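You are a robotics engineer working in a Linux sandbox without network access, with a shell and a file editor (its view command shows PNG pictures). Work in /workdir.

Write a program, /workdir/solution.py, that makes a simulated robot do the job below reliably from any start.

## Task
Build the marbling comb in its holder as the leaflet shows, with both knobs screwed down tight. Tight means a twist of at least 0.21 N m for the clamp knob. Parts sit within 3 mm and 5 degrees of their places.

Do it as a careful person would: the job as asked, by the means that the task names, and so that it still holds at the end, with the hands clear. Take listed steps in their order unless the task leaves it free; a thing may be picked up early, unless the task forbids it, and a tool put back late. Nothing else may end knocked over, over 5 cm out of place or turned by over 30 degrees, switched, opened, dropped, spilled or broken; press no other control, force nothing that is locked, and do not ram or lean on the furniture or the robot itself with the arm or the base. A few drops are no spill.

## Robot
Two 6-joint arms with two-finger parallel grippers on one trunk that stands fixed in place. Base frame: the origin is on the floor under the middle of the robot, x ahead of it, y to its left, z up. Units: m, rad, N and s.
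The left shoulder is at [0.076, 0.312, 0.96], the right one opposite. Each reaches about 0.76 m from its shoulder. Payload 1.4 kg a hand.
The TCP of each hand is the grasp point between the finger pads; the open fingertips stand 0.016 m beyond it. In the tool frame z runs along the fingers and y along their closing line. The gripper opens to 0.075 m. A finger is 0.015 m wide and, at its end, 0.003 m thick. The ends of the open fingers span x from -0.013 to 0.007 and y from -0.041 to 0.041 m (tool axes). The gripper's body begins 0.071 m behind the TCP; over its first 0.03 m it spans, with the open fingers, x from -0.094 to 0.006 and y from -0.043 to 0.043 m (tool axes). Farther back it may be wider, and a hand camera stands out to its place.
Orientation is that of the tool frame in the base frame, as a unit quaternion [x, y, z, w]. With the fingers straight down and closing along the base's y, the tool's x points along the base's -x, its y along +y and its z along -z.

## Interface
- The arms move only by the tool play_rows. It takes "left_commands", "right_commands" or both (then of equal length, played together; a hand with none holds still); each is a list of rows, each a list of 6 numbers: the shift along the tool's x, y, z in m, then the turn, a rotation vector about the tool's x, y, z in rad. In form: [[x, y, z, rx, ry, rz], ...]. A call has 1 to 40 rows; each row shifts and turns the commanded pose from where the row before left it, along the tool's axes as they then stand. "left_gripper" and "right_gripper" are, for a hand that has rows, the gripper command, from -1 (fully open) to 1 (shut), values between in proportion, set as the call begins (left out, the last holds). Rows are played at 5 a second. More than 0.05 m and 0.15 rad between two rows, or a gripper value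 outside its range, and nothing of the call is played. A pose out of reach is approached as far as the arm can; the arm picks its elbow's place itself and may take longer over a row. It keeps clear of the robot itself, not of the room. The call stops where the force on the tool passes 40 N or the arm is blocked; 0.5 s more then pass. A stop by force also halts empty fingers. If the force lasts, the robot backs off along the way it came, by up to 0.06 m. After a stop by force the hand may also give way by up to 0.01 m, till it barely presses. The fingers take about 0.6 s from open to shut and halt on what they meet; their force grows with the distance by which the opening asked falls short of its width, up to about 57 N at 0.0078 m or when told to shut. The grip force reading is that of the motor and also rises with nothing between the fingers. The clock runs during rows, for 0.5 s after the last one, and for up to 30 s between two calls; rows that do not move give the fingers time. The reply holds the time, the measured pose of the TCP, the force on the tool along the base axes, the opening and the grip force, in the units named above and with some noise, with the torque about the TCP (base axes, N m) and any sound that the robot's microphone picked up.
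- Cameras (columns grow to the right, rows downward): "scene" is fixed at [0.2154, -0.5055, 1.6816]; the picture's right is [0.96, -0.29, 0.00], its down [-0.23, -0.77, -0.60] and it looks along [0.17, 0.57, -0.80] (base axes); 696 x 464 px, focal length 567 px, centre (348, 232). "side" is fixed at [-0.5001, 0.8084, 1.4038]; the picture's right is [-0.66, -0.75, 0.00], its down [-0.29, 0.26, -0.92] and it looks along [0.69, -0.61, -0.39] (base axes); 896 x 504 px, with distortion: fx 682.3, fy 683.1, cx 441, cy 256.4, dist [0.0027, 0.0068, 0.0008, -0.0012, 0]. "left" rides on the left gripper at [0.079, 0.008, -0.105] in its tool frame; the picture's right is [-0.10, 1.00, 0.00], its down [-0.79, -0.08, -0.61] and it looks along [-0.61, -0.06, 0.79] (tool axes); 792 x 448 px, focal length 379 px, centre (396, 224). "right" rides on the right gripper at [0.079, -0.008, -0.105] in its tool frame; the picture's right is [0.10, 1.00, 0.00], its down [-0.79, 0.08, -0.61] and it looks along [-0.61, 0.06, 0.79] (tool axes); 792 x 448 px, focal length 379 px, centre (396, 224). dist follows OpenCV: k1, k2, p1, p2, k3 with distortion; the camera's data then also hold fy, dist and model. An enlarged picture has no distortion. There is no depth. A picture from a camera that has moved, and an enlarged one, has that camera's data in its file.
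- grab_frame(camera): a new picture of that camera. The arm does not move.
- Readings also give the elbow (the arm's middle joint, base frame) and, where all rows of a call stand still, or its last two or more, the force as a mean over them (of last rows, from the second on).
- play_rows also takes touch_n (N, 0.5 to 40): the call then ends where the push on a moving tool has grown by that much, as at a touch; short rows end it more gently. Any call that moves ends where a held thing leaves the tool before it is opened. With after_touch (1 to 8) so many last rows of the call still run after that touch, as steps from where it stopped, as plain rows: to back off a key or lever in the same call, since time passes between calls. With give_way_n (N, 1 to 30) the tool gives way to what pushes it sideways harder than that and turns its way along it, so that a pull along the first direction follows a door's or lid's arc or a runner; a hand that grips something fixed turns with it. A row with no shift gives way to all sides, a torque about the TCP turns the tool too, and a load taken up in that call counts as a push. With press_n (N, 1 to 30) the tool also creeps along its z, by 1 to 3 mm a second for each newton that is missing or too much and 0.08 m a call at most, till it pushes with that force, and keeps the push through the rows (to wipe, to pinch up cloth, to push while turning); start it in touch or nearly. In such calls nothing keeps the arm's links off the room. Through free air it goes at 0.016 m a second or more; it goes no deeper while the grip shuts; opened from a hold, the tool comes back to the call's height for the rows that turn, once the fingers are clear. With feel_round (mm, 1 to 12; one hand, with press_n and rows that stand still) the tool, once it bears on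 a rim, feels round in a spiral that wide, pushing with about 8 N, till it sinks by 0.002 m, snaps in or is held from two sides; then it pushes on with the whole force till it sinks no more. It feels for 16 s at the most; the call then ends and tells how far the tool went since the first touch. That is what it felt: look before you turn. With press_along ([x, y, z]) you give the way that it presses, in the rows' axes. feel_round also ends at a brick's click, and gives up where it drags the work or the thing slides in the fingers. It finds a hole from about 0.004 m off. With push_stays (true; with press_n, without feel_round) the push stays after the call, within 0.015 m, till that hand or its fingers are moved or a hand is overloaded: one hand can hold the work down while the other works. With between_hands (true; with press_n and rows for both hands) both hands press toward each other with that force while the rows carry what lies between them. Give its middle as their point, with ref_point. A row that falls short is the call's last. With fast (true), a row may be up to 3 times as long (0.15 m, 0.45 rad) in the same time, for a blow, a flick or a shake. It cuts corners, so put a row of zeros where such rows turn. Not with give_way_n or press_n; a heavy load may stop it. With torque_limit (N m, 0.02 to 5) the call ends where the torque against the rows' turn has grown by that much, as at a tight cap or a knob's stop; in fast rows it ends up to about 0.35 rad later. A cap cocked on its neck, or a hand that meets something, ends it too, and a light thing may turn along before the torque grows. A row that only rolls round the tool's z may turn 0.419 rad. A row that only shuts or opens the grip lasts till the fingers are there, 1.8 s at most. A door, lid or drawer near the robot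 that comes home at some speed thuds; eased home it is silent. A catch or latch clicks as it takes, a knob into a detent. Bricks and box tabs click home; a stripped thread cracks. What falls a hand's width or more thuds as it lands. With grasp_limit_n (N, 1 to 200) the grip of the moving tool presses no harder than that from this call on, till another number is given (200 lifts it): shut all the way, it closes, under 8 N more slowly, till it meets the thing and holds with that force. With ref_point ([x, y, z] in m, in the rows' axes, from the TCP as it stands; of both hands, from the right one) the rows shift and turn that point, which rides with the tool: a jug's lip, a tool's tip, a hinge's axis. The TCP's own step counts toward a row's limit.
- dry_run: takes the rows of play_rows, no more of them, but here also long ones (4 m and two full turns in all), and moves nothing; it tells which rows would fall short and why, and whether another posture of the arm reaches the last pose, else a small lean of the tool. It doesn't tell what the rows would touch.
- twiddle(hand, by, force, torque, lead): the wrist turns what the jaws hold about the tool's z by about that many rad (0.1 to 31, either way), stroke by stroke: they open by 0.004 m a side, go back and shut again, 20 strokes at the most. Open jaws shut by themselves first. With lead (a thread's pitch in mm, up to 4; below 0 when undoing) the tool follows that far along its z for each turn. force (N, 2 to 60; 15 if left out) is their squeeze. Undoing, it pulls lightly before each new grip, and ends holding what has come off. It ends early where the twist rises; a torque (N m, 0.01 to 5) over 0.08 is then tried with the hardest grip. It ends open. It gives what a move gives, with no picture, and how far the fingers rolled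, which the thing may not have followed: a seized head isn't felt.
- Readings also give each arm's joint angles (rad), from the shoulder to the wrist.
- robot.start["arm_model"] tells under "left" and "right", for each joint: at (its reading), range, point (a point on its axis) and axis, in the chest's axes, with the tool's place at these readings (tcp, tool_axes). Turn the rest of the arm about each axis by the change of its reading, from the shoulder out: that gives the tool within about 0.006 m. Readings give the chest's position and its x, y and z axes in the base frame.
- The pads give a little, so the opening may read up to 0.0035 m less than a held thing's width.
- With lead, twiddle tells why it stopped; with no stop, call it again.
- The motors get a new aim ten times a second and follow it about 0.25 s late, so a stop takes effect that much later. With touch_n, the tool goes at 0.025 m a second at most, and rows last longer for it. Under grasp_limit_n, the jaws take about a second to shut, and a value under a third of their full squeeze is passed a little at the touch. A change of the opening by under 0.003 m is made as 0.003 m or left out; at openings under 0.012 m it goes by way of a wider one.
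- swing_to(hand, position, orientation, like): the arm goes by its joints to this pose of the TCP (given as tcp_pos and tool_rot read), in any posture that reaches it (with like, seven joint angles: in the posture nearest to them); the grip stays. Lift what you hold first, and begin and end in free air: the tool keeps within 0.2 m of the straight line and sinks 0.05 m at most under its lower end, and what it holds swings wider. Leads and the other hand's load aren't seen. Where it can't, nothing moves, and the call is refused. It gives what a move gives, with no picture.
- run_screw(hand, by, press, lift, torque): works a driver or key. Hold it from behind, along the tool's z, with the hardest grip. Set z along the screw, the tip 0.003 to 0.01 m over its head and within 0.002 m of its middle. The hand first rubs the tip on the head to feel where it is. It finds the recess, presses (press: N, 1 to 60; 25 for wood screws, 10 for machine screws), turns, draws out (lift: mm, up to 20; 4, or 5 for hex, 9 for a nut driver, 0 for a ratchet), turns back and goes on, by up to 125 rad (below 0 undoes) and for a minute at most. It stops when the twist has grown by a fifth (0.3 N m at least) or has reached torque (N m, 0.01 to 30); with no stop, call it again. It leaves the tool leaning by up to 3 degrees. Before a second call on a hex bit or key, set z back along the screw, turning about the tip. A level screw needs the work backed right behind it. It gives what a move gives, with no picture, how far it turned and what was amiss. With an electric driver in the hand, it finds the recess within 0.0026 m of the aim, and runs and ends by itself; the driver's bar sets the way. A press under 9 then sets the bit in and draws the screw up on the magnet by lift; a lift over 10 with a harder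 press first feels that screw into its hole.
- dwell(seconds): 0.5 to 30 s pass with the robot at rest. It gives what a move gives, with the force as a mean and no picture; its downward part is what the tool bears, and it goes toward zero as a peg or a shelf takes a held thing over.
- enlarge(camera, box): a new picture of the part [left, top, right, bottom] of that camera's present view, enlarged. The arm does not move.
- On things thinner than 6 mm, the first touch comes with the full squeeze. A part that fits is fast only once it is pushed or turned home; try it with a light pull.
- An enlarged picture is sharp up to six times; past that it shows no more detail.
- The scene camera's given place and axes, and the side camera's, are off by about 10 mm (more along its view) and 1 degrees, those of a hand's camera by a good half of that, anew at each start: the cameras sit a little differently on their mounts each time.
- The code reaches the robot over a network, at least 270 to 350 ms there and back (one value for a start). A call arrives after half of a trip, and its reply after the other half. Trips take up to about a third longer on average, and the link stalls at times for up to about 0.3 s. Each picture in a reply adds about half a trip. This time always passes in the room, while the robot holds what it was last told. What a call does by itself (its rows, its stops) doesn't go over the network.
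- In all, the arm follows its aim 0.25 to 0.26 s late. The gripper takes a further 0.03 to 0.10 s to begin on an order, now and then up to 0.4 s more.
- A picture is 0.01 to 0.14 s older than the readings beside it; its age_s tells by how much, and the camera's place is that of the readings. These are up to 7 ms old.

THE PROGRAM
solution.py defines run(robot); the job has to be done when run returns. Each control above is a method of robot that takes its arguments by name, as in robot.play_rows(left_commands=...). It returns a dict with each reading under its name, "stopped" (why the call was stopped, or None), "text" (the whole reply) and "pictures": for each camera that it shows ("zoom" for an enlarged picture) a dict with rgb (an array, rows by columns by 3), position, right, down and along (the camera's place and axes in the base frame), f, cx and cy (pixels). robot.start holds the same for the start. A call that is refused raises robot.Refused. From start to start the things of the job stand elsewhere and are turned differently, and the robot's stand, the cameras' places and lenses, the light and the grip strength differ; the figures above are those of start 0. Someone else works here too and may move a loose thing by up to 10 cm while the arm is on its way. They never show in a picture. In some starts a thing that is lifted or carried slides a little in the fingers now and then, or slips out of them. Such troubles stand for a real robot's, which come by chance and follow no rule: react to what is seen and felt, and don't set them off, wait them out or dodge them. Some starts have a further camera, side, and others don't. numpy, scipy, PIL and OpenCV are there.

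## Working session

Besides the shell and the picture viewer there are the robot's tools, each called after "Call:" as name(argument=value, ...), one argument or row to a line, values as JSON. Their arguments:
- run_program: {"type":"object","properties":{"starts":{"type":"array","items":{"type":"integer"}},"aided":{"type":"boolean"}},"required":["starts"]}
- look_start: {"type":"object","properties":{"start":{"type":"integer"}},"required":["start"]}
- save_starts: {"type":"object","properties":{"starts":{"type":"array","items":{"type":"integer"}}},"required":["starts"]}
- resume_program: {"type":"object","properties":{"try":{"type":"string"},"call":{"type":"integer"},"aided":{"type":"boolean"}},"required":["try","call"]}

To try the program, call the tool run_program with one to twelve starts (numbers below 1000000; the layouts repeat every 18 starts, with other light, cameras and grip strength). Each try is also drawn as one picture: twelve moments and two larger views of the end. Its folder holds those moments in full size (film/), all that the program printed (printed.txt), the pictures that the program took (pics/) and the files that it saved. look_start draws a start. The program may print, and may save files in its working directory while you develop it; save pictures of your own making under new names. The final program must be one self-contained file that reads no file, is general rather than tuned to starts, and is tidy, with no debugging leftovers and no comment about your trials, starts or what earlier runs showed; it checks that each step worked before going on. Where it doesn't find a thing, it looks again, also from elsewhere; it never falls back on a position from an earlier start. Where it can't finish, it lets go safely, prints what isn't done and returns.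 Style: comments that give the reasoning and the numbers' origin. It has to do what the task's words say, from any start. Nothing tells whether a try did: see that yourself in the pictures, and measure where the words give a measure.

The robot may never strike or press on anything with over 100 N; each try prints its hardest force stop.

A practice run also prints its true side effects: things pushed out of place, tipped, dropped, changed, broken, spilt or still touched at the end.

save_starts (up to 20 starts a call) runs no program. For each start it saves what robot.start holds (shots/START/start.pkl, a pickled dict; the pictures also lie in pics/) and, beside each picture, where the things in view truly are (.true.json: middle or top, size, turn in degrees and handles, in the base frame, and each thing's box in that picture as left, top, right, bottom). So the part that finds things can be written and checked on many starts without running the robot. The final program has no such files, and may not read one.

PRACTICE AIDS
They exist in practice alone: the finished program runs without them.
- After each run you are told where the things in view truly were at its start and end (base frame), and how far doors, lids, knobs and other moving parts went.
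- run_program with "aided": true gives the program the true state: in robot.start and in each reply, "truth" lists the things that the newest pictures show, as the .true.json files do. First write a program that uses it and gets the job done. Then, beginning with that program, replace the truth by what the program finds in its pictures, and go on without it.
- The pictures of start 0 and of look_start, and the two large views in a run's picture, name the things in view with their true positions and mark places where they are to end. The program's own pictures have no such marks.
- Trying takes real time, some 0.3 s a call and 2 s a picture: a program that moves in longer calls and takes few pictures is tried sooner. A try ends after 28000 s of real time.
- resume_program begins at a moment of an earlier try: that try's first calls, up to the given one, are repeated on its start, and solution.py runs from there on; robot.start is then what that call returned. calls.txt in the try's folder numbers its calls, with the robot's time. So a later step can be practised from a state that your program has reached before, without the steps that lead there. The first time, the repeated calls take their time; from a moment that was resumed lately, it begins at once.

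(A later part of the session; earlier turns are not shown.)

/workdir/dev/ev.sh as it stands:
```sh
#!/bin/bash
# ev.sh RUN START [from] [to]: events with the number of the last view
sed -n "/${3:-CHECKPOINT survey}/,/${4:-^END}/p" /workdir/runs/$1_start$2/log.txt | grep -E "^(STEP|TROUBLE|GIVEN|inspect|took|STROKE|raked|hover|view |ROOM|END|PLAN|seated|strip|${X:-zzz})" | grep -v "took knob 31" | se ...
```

View /workdir/v/k.png

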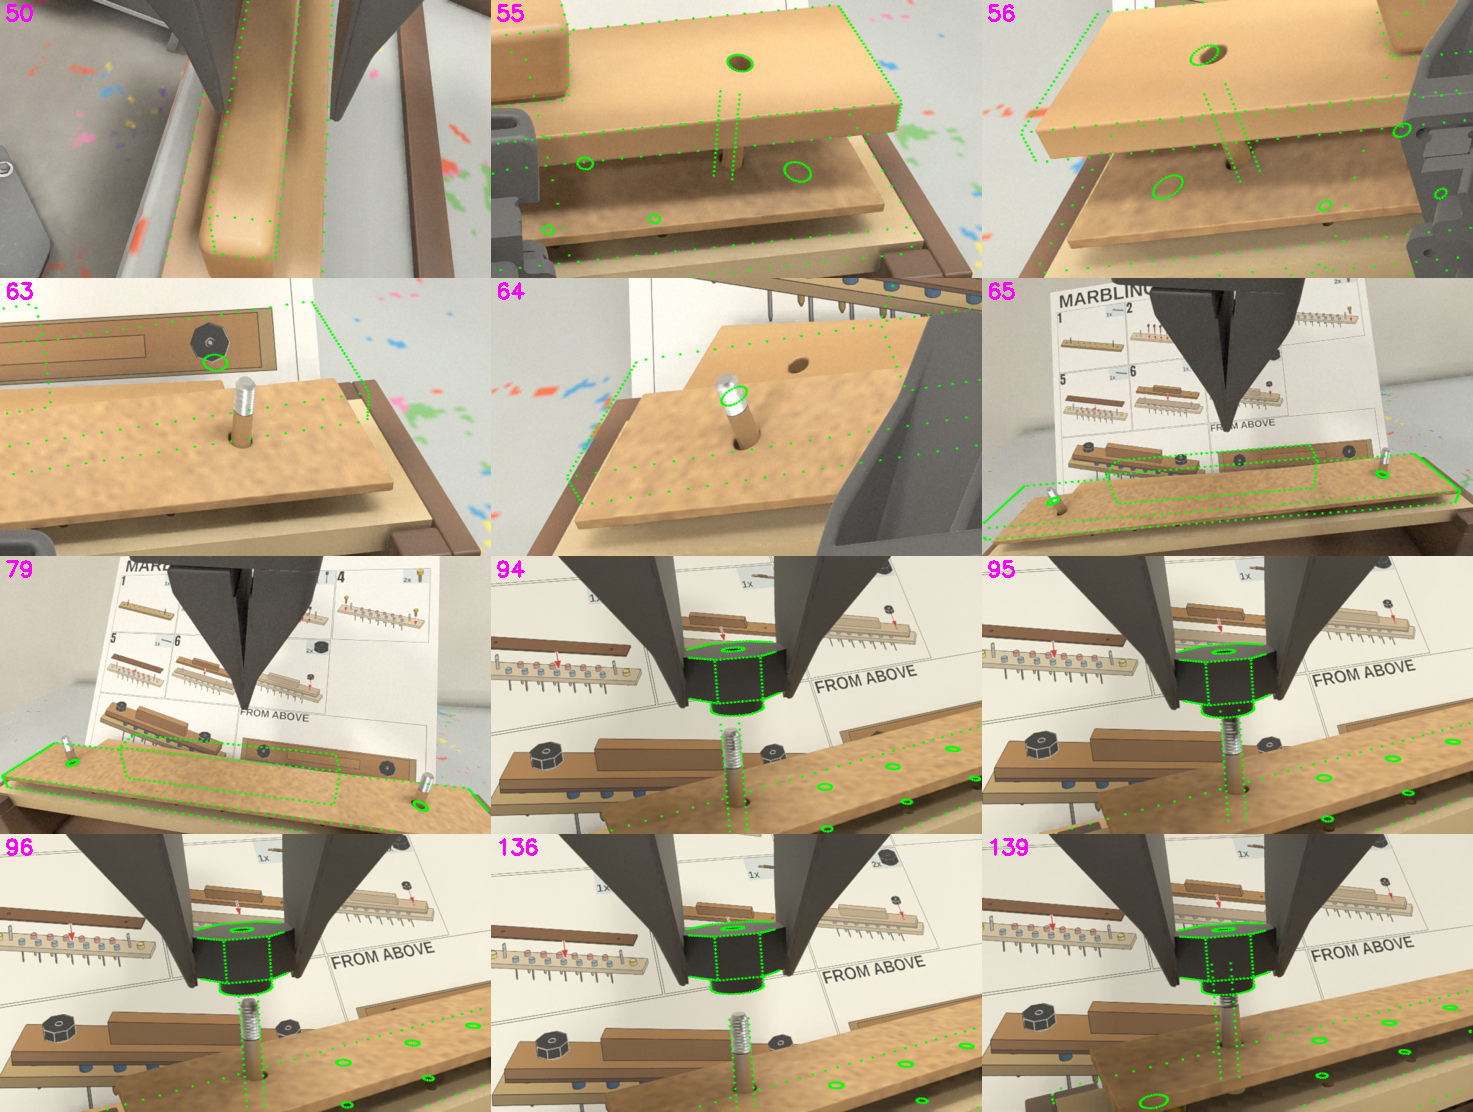

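```bash
cd /workdir; for s in 54 56 63; do echo == $s; dev/ev.sh 021 $s "CHECKPOINT survey" "STEP 16" | grep -v -E "PLAN|strip c" | cut -c1-120 | head -42; done; grep -B6 -A3 "held thing left" runs/021_start58/log.txt | grep -E "^(play|twist|took)" | cut -c1-200 | tr -s ' '
```

```text
== 54
: STEP 13 guide peg 72.0 34
20: inspect guide peg 0.93 307 0.56 [-2.4 1.4 1.4 -0. 0.3 2. ] at [-214.1 -254.4 7.6]
21: hover 0.97 304 [-1.9 -2.1 0.1] [ 1.3 -1.4 1.8]
21: took guide peg 16.0 14.6
26: seated guide peg 0.87 169 0.24 [ 0.4 0.5 -0.3 0. -0.2 0. ]
26: STEP 14 guide peg 150.2 43
27: inspect guide peg 0.61 197 0.26 [ 1.3 1.6 0.5 -3.8 1.5 163.1] at [ 31.3 215.9 7.8]
27: TROUBLE a guide peg is not where it was insert:2030/fetch_for:1949/fetch:1902/inspect:1628
28: seated guide peg 0.31 81 0.01 [ 0.6 2.7 16.5 -1.6 -1.3 0. ]
39: inspect guide peg 0.69 173 0.61 [ 4.1 -1.6 -1.5 -0.4 -0.2 2.8] at [ 30.6 216.9 8.6]
40: inspect clamp bar 0.9 367 0.84 [ 2.3 -0.9 3.7 -0.7 0. -0.3] at [-185.1 -27. 24.4]
41: hover 0.87 55 [-0.8 0.2 2.9] [ 0.2 -0.3 1.8]
41: took clamp bar 18.0 17.6
42: inspect clamp bar 0.97 382 0.65 [-1.1 -0.8 1.3 -0.2 0.3 0.2] at [-237.1 30.2 13.3]
43: hover 0.89 49 [1.6 0.5 1.6] [-2.5 -2.6 1.3]
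44: hover 0.85 44 [0.6 0.6 0.4] [-2. -0.1 0.2]
44: took clamp bar 18.0 17.6
44: STROKE left 0.045 [ 51. 221. 7.] [-81. 36. 0.] -8 0.09
44: raked [1.8 0.2 1.6]
45: inspect guide peg 0.97 315 0.56 [-36.2 22.4 -1.4 1.5 -1.2 36.4] at [-42.6 251.2 7.2]
46: inspect guide peg 0.98 279 0.57 [-2.3 -3.4 0.7 -0.2 0.1 -0.6] at [-44.7 247.6 8. ]
47: hover 0.97 283 [1.4 0.6 0. ] [ 0.3 -3.2 -0. ]
48: hover 0.94 275 [-0.1 0.9 -0.2] [ 0.9 2.2 -0.4]
48: took guide peg 16.0 15.0
54: seated guide peg 0.95 90 0.09 [ 0.9 -0.5 0.3 0. 0.1 0. ]
54: STEP 15 cork strip 398.9 92
55: inspect cork strip 0.99 284 0.85 [-0.6 1.2 1.8 0.2 0. -0.2] at [-112.4 -36.9 14.5]
56: hover 0.99 98 [ 1. -0.8 0.4] [0.3 1. 0.1]
56: took cork strip 44.0 43.6
56: took cork strip 4.0 0.0
56: TROUBLE the right hand stopped on its way: fell short lay:2142/go:1216
56: took cork strip 44.0 0.0
56: TROUBLE the left fingers missed a cork strip recover:2302/empty_hands:2295/put_away:1713/hand_over:1758/grasp:1650
56: took cork strip 44.0 0.8
56: TROUBLE the left fingers missed a cork strip recover:2302/empty_hands:2295/put_away:1713/hand_over:1758/grasp:1650
56: took cork strip 44.0 0.0
56: TROUBLE the left fingers missed a cork strip recover:2302/empty_hands:2295/put_away:1713/hand_over:1758/grasp:1650
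56: took cork strip 44.0 0.2
56: TROUBLE the left fingers missed a cork strip recover:2302/empty_hands:2295/put_away:1713/hand_over:1758/grasp:1650
56: took cork strip 44.0 0.0
56: TROUBLE the left fingers missed a cork strip recover:2302/empty_hands:2295/put_away:1713/hand_over:1758/grasp:1650
56: GIVEN UP 15
== 56
: STEP 13 guide peg 73.3 29
20: inspect guide peg 0.94 284 0.59 [ 2.3 -0.6 1.3 -1.6 -0.4 -0.9] at [ 135. -219.3 8.8]
21: inspect clamp bar 0.94 415 0.8 [-2.2 -1.7 3. -0.2 -0.9 0.1] at [-251.5 -25.9 20.3]
22: hover 0.85 69 [ 2.1 0.4 -0.1] [ 0. 1.8 -2.6]
22: took clamp bar 18.0 17.7
22: STROKE right 0.085 [ 151. -209. 6.] [-64. -67. 0.] 46 0.035
22: raked [ 1.4 0.5 -1.1]
23: inspect guide peg 0.96 305 0.72 [ -9.2 -53.6 -0.8 -0.2 -0.1 93.9] at [ 98.8 -303.9 8. ]
24: inspect guide peg 0.96 244 0.84 [ 1.1 2.5 -0.2 0.3 -0.6 0.1] at [ 99.8 -301.4 7.8]
25: hover 0.87 214 [-0.6 -2.3 0.3] [-4.2 2.1 -0.2]
25: took guide peg 16.0 14.8
26: inspect guide peg 0.96 272 0.78 [ 3.9 0.1 0.7 0.5 0.5 -3.7] at [-159.1 -269.8 8.2]
27: hover 0.97 303 [-0.8 -0.3 1. ] [-0.7 -1.3 -0.8]
27: took guide peg 16.0 14.8
31: seated guide peg 0.91 185 0.29 [ 1.1 0.3 -0.4 -0. -0.1 -0. ]
31: STEP 14 guide peg 250.5 67
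32: inspect guide peg 0.54 117 0.44 [ 4. 2.2 2.4 -0.7 1. 2.4] at [-52.1 10.8 9.8]
32: TROUBLE a guide peg is not where it was insert:2030/fetch_for:1949/fetch:1900/inspect:1628
33: seated guide peg 0.23 61 0.01 [-2.6 -1.3 18.8 0.8 -0.1 0. ]
44: inspect guide peg 0.99 195 0.56 [-2.3 -2.3 2. 8. 1.4 -8.3] at [-57.7 9.1 9. ]
45: hover 0.92 238 [-0.7 1.5 -0.4] [-1.3 -2.5 -1. ]
46: hover 0.91 234 [-0.3 0.6 0.1] [ 0.2 -0.3 0. ]
46: took guide peg 16.0 14.8
47: inspect guide peg 0.98 181 0.62 [-1.2 -1.8 0.7 -3.9 -5. -0.2] at [-164.2 -256.8 8.2]
48: hover 0.94 293 [-0.2 0.1 0.5] [-0.1 -0.8 -0.4]
48: took guide peg 16.0 14.8
52: seated guide peg 0.93 202 0.28 [ 0.6 -0.1 -0.2 0. -0.2 -0. ]
52: STEP 15 cork strip 389.6 97
53: inspect cork strip 0.88 267 0.96 [ 0.3 -2. 13.5 -0.8 0.8 -0.2] at [-140.8 35.4 17.1]
54: hover 0.97 34 [-0. -0. -1.9] [-0.6 -0.9 -3.9]
54: took cork strip 44.0 43.2
54: took cork strip 4.0 0.0
64: seated cork strip 0.49 61 0 [ 0.3 0. -7.9 2.3 0.1 0.1]
64: TROUBLE a cork strip does not seem to sit in its place lay:2151/confirm:2020
65: seated cork strip 0.36 95 0 [ 0.3 0.7 18.9 0.1 0.6 0.1]
78: inspect cork strip 0.69 198 0.94 [ 5. 3. 5.2 0.7 22. -0. ] at [-163.3 -101.2 9.6]
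79: hover 0.44 124 [-0.8 0.2 1.6] [ 1.2 1.9 -0.8]
79: TROUBLE something is in the way of the left hand lay:2140/fetch_strip:2130/fetch:1911/take:1678/descend:1643
80: seated cork strip 0.36 96 0 [-0.2 -0.8 8.9 -3.3 -0.2 -0.1]
91: inspect cork strip 0.75 232 0.99 [ 4.1 -5.4 2.6 -2.7 -3.9 0.3] at [-166.6 -113.3 15.1]
92: hover 0.35 22 [-7.6 0.1 1.5] [1. 7.8 0.3]
92: took cork strip 44.0 43.5
== 63
: STEP 13 guide peg 67.6 34
20: inspect guide peg 0.85 242 0.42 [ 1.4 1.3 3.1 0.2 1. -0.4] at [-281.2 -45.3 10.1]
21: hover 0.92 286 [-0.8 1. -0.4] [ 1.9 0.3 -1.4]
21: took guide peg 16.0 15.1
25: seated guide peg 0.92 161 0.31 [ 1. 0.8 -0.2 0.1 0. 0. ]
25: STEP 14 guide peg 136.3 40
26: inspect guide peg 0.96 247 0.32 [ 2.4 3. 1.1 -0.1 -0.3 -1.3] at [135.3 299. 8.3]
27: inspect clamp bar 0.88 351 0.81 [-0.3 -0.6 2.5 -0.4 -0.1 0. ] at [-203.6 -22.7 24.9]
28: hover 0.74 54 [ 0.3 -0.5 -0. ] [ 1.5 -0.7 -1.2]
28: took clamp bar 18.0 17.5
28: STROKE left 0.101 [167. 293. 6.] [-107. 33. 0.] -16 0.035
28: raked [-1.1 -0.4 -1.8]
29: inspect guide peg 0.08 24 0.0 [-18.6 38.8 0. 0.2 0.1 -64.4] at [ 73.4 349.5 8.3]
29: TROUBLE a guide peg is not where it was insert:2030/fetch_for:1949/fetch:1906/rake:1888/inspect:1628
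30: seated guide peg 0.15 38 0.01 [-0.3 -0.1 13.2 0.2 -1.2 0. ]
41: inspect guide peg 0.97 241 0.7 [2.9 0.9 1.5 0.5 2. 0.1] at [ 31.1 363.7 8.7]
42: hover 0.95 217 [-0.2 0.4 -0.2] [-1.9 -0.7 0. ]
42: took guide peg 16.0 14.9
43: inspect guide peg 0.97 185 0.73 [-1.4 -0.5 1.8 -2.8 6.2 1.2] at [-164.4 374.5 9.3]
44: hover 0.95 325 [ 0.1 2.1 -1. ] [2.7 2.8 2.6]
45: hover 0.94 297 [0. 0.1 0.4] [-0.7 -1.5 -0.8]
45: took guide peg 16.0 14.9
51: seated guide peg 0.92 182 0.31 [-0.2 -0.5 -0. -0. -0.3 0. ]
51: STEP 15 cork strip 374.5 86
52: inspect knob 0.98 215 0.99 [ 2.8 0.1 2.5 -0.2 -0.8 -1.2] at [ 25. 413.1 12.7]
53: hover 0.98 230 [-0.1 0.9 -0.3] [ 0.1 1.5 -2.1]
54: hover 0.98 230 [ 0.3 -1.1 0.4] [-0.3 0.6 0.5]
54: took knob 29.6 29.3
55: inspect knob 0.44 108 0.85 [ 5.1 -4.9 -0.1 -0.5 -0.3 11.7] at [ 106.3 -283.4 7.5]
55: TROUBLE a knob is not where it was bring_knobs_near:2162/fetch:1902/inspect:1628
66: inspect knob 0.92 227 0.98 [ 1.4 -3.1 2.7 -0.3 -0.8 -4.7] at [ 107. -284. 11.4]
67: inspect clamp bar 0.9 348 0.63 [ 2.3 -0.1 0.9 0.2 0.2 -0.1] at [-202.5 -21.2 24. ]
68: hover 0.86 85 [-1.9 -0.6 1.2] [-1.5 -1.3 0.4]
68: took clamp bar 18.0 17.5
68: STROKE right 0.08 [ 129. -270. 9.] [-75. -41. 0.] 30 0.035
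68: raked [ 1.7 1. -1.6]
69: inspect knob 0.88 182 0.93 [-27.9 -18.4 0.2 -0.1 0.4 157.1] at [ 46.5 -321.7 11.6]
70: inspect knob 0.9 171 0.93 [-0.7 1.2 -0.5 0.1 -0.1 0.1] at [ 45.8 -320.6 11.1]
71: hover 0.93 210 [ 0.1 -0.9 -0.2] [-4.1 0.6 -1.6]
71: took knob 29.6 29.3
72: inspect cork strip 0.99 308 0.92 [ 1.4 -0. 0.8 -0. -0.1 -0.7] at [-127.6 -23.5 15.8]
73: hover 0.98 59 [-1.7 0.1 -0.3] [ 0.4 -1.7 -4.8]
play right 982.5 4 [ 0.5607 -0.1895 0.8551] [ 0.9 -1.3 2.6] [-0. -0.8 -1.2] [-1.79 -2.31 0.29] [ 0.09 -0.06 0.36] 0.0308 32.5 
twist 134.5 1.2 30.8 [-1.79 -2.31 0.29] [ 0.09 -0.06 0.36]
play right 988.5 25 [ 0.5631 -0.1999 0.8564] [0. 0.1 1.3] [ 0.4 -0.1 0.1] [-2.03 0.45 0.22] [ 0.01 -0.01 0. ] 0.0418 0.1 
play right 990.6 3 [ 0.5616 -0.2 0.8551] [1.5 0.1 2.2] [ 0.1 -0.3 0. ] [ 0.29 -0.05 -0.32] [ 0.05 -0.07 -0.02] 0.0315 9.1 
took knob 31.0 31.5
play right 994.5 22 [ 0.5573 -0.1927 0.855 ] [ 5.1 2.4 -4.3] [ 2.9 0.9 -52.8] [-0.9 0. 1. ] [ 0.1 -0.02 0.16] 0.0308 12.2 stopped in row 13 (right hand): the held thing left the tool; the co
play right 995.9 3 [ 0.5573 -0.1927 0.8551] [ 0. 0. -0.1] [0. 0. 0.] [-0.11 -0.31 0.43] [ 0.06 -0.01 0.12] 0.0304 32.6 
play right 997.7 4 [ 0.5578 -0.193 0.8555] [ 1.4 -1.4 2.2] [ 0.4 -0.6 -1.3] [-1.54 -1. -1.85] [ 0.09 -0.08 0.32] 0.0304 32.7 
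```

```bash
cd /workdir; ls; wc -l src/*
```

```text
build.py
dev
pics
runs
shots
solution.py
src
src_020
start0
v
    42 src/05_dev.py
   306 src/10_geometry.py
   269 src/20_vision.py
   104 src/25_parts.py
   346 src/30_arm.py
   326 src/40_bench.py
   374 src/50_handling.py
   148 src/55_raking.py
   444 src/60_building.py
     9 src/90_run.py
  2368 total
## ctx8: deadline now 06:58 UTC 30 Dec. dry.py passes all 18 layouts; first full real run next
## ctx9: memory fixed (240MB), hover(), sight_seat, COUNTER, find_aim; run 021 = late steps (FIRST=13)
```

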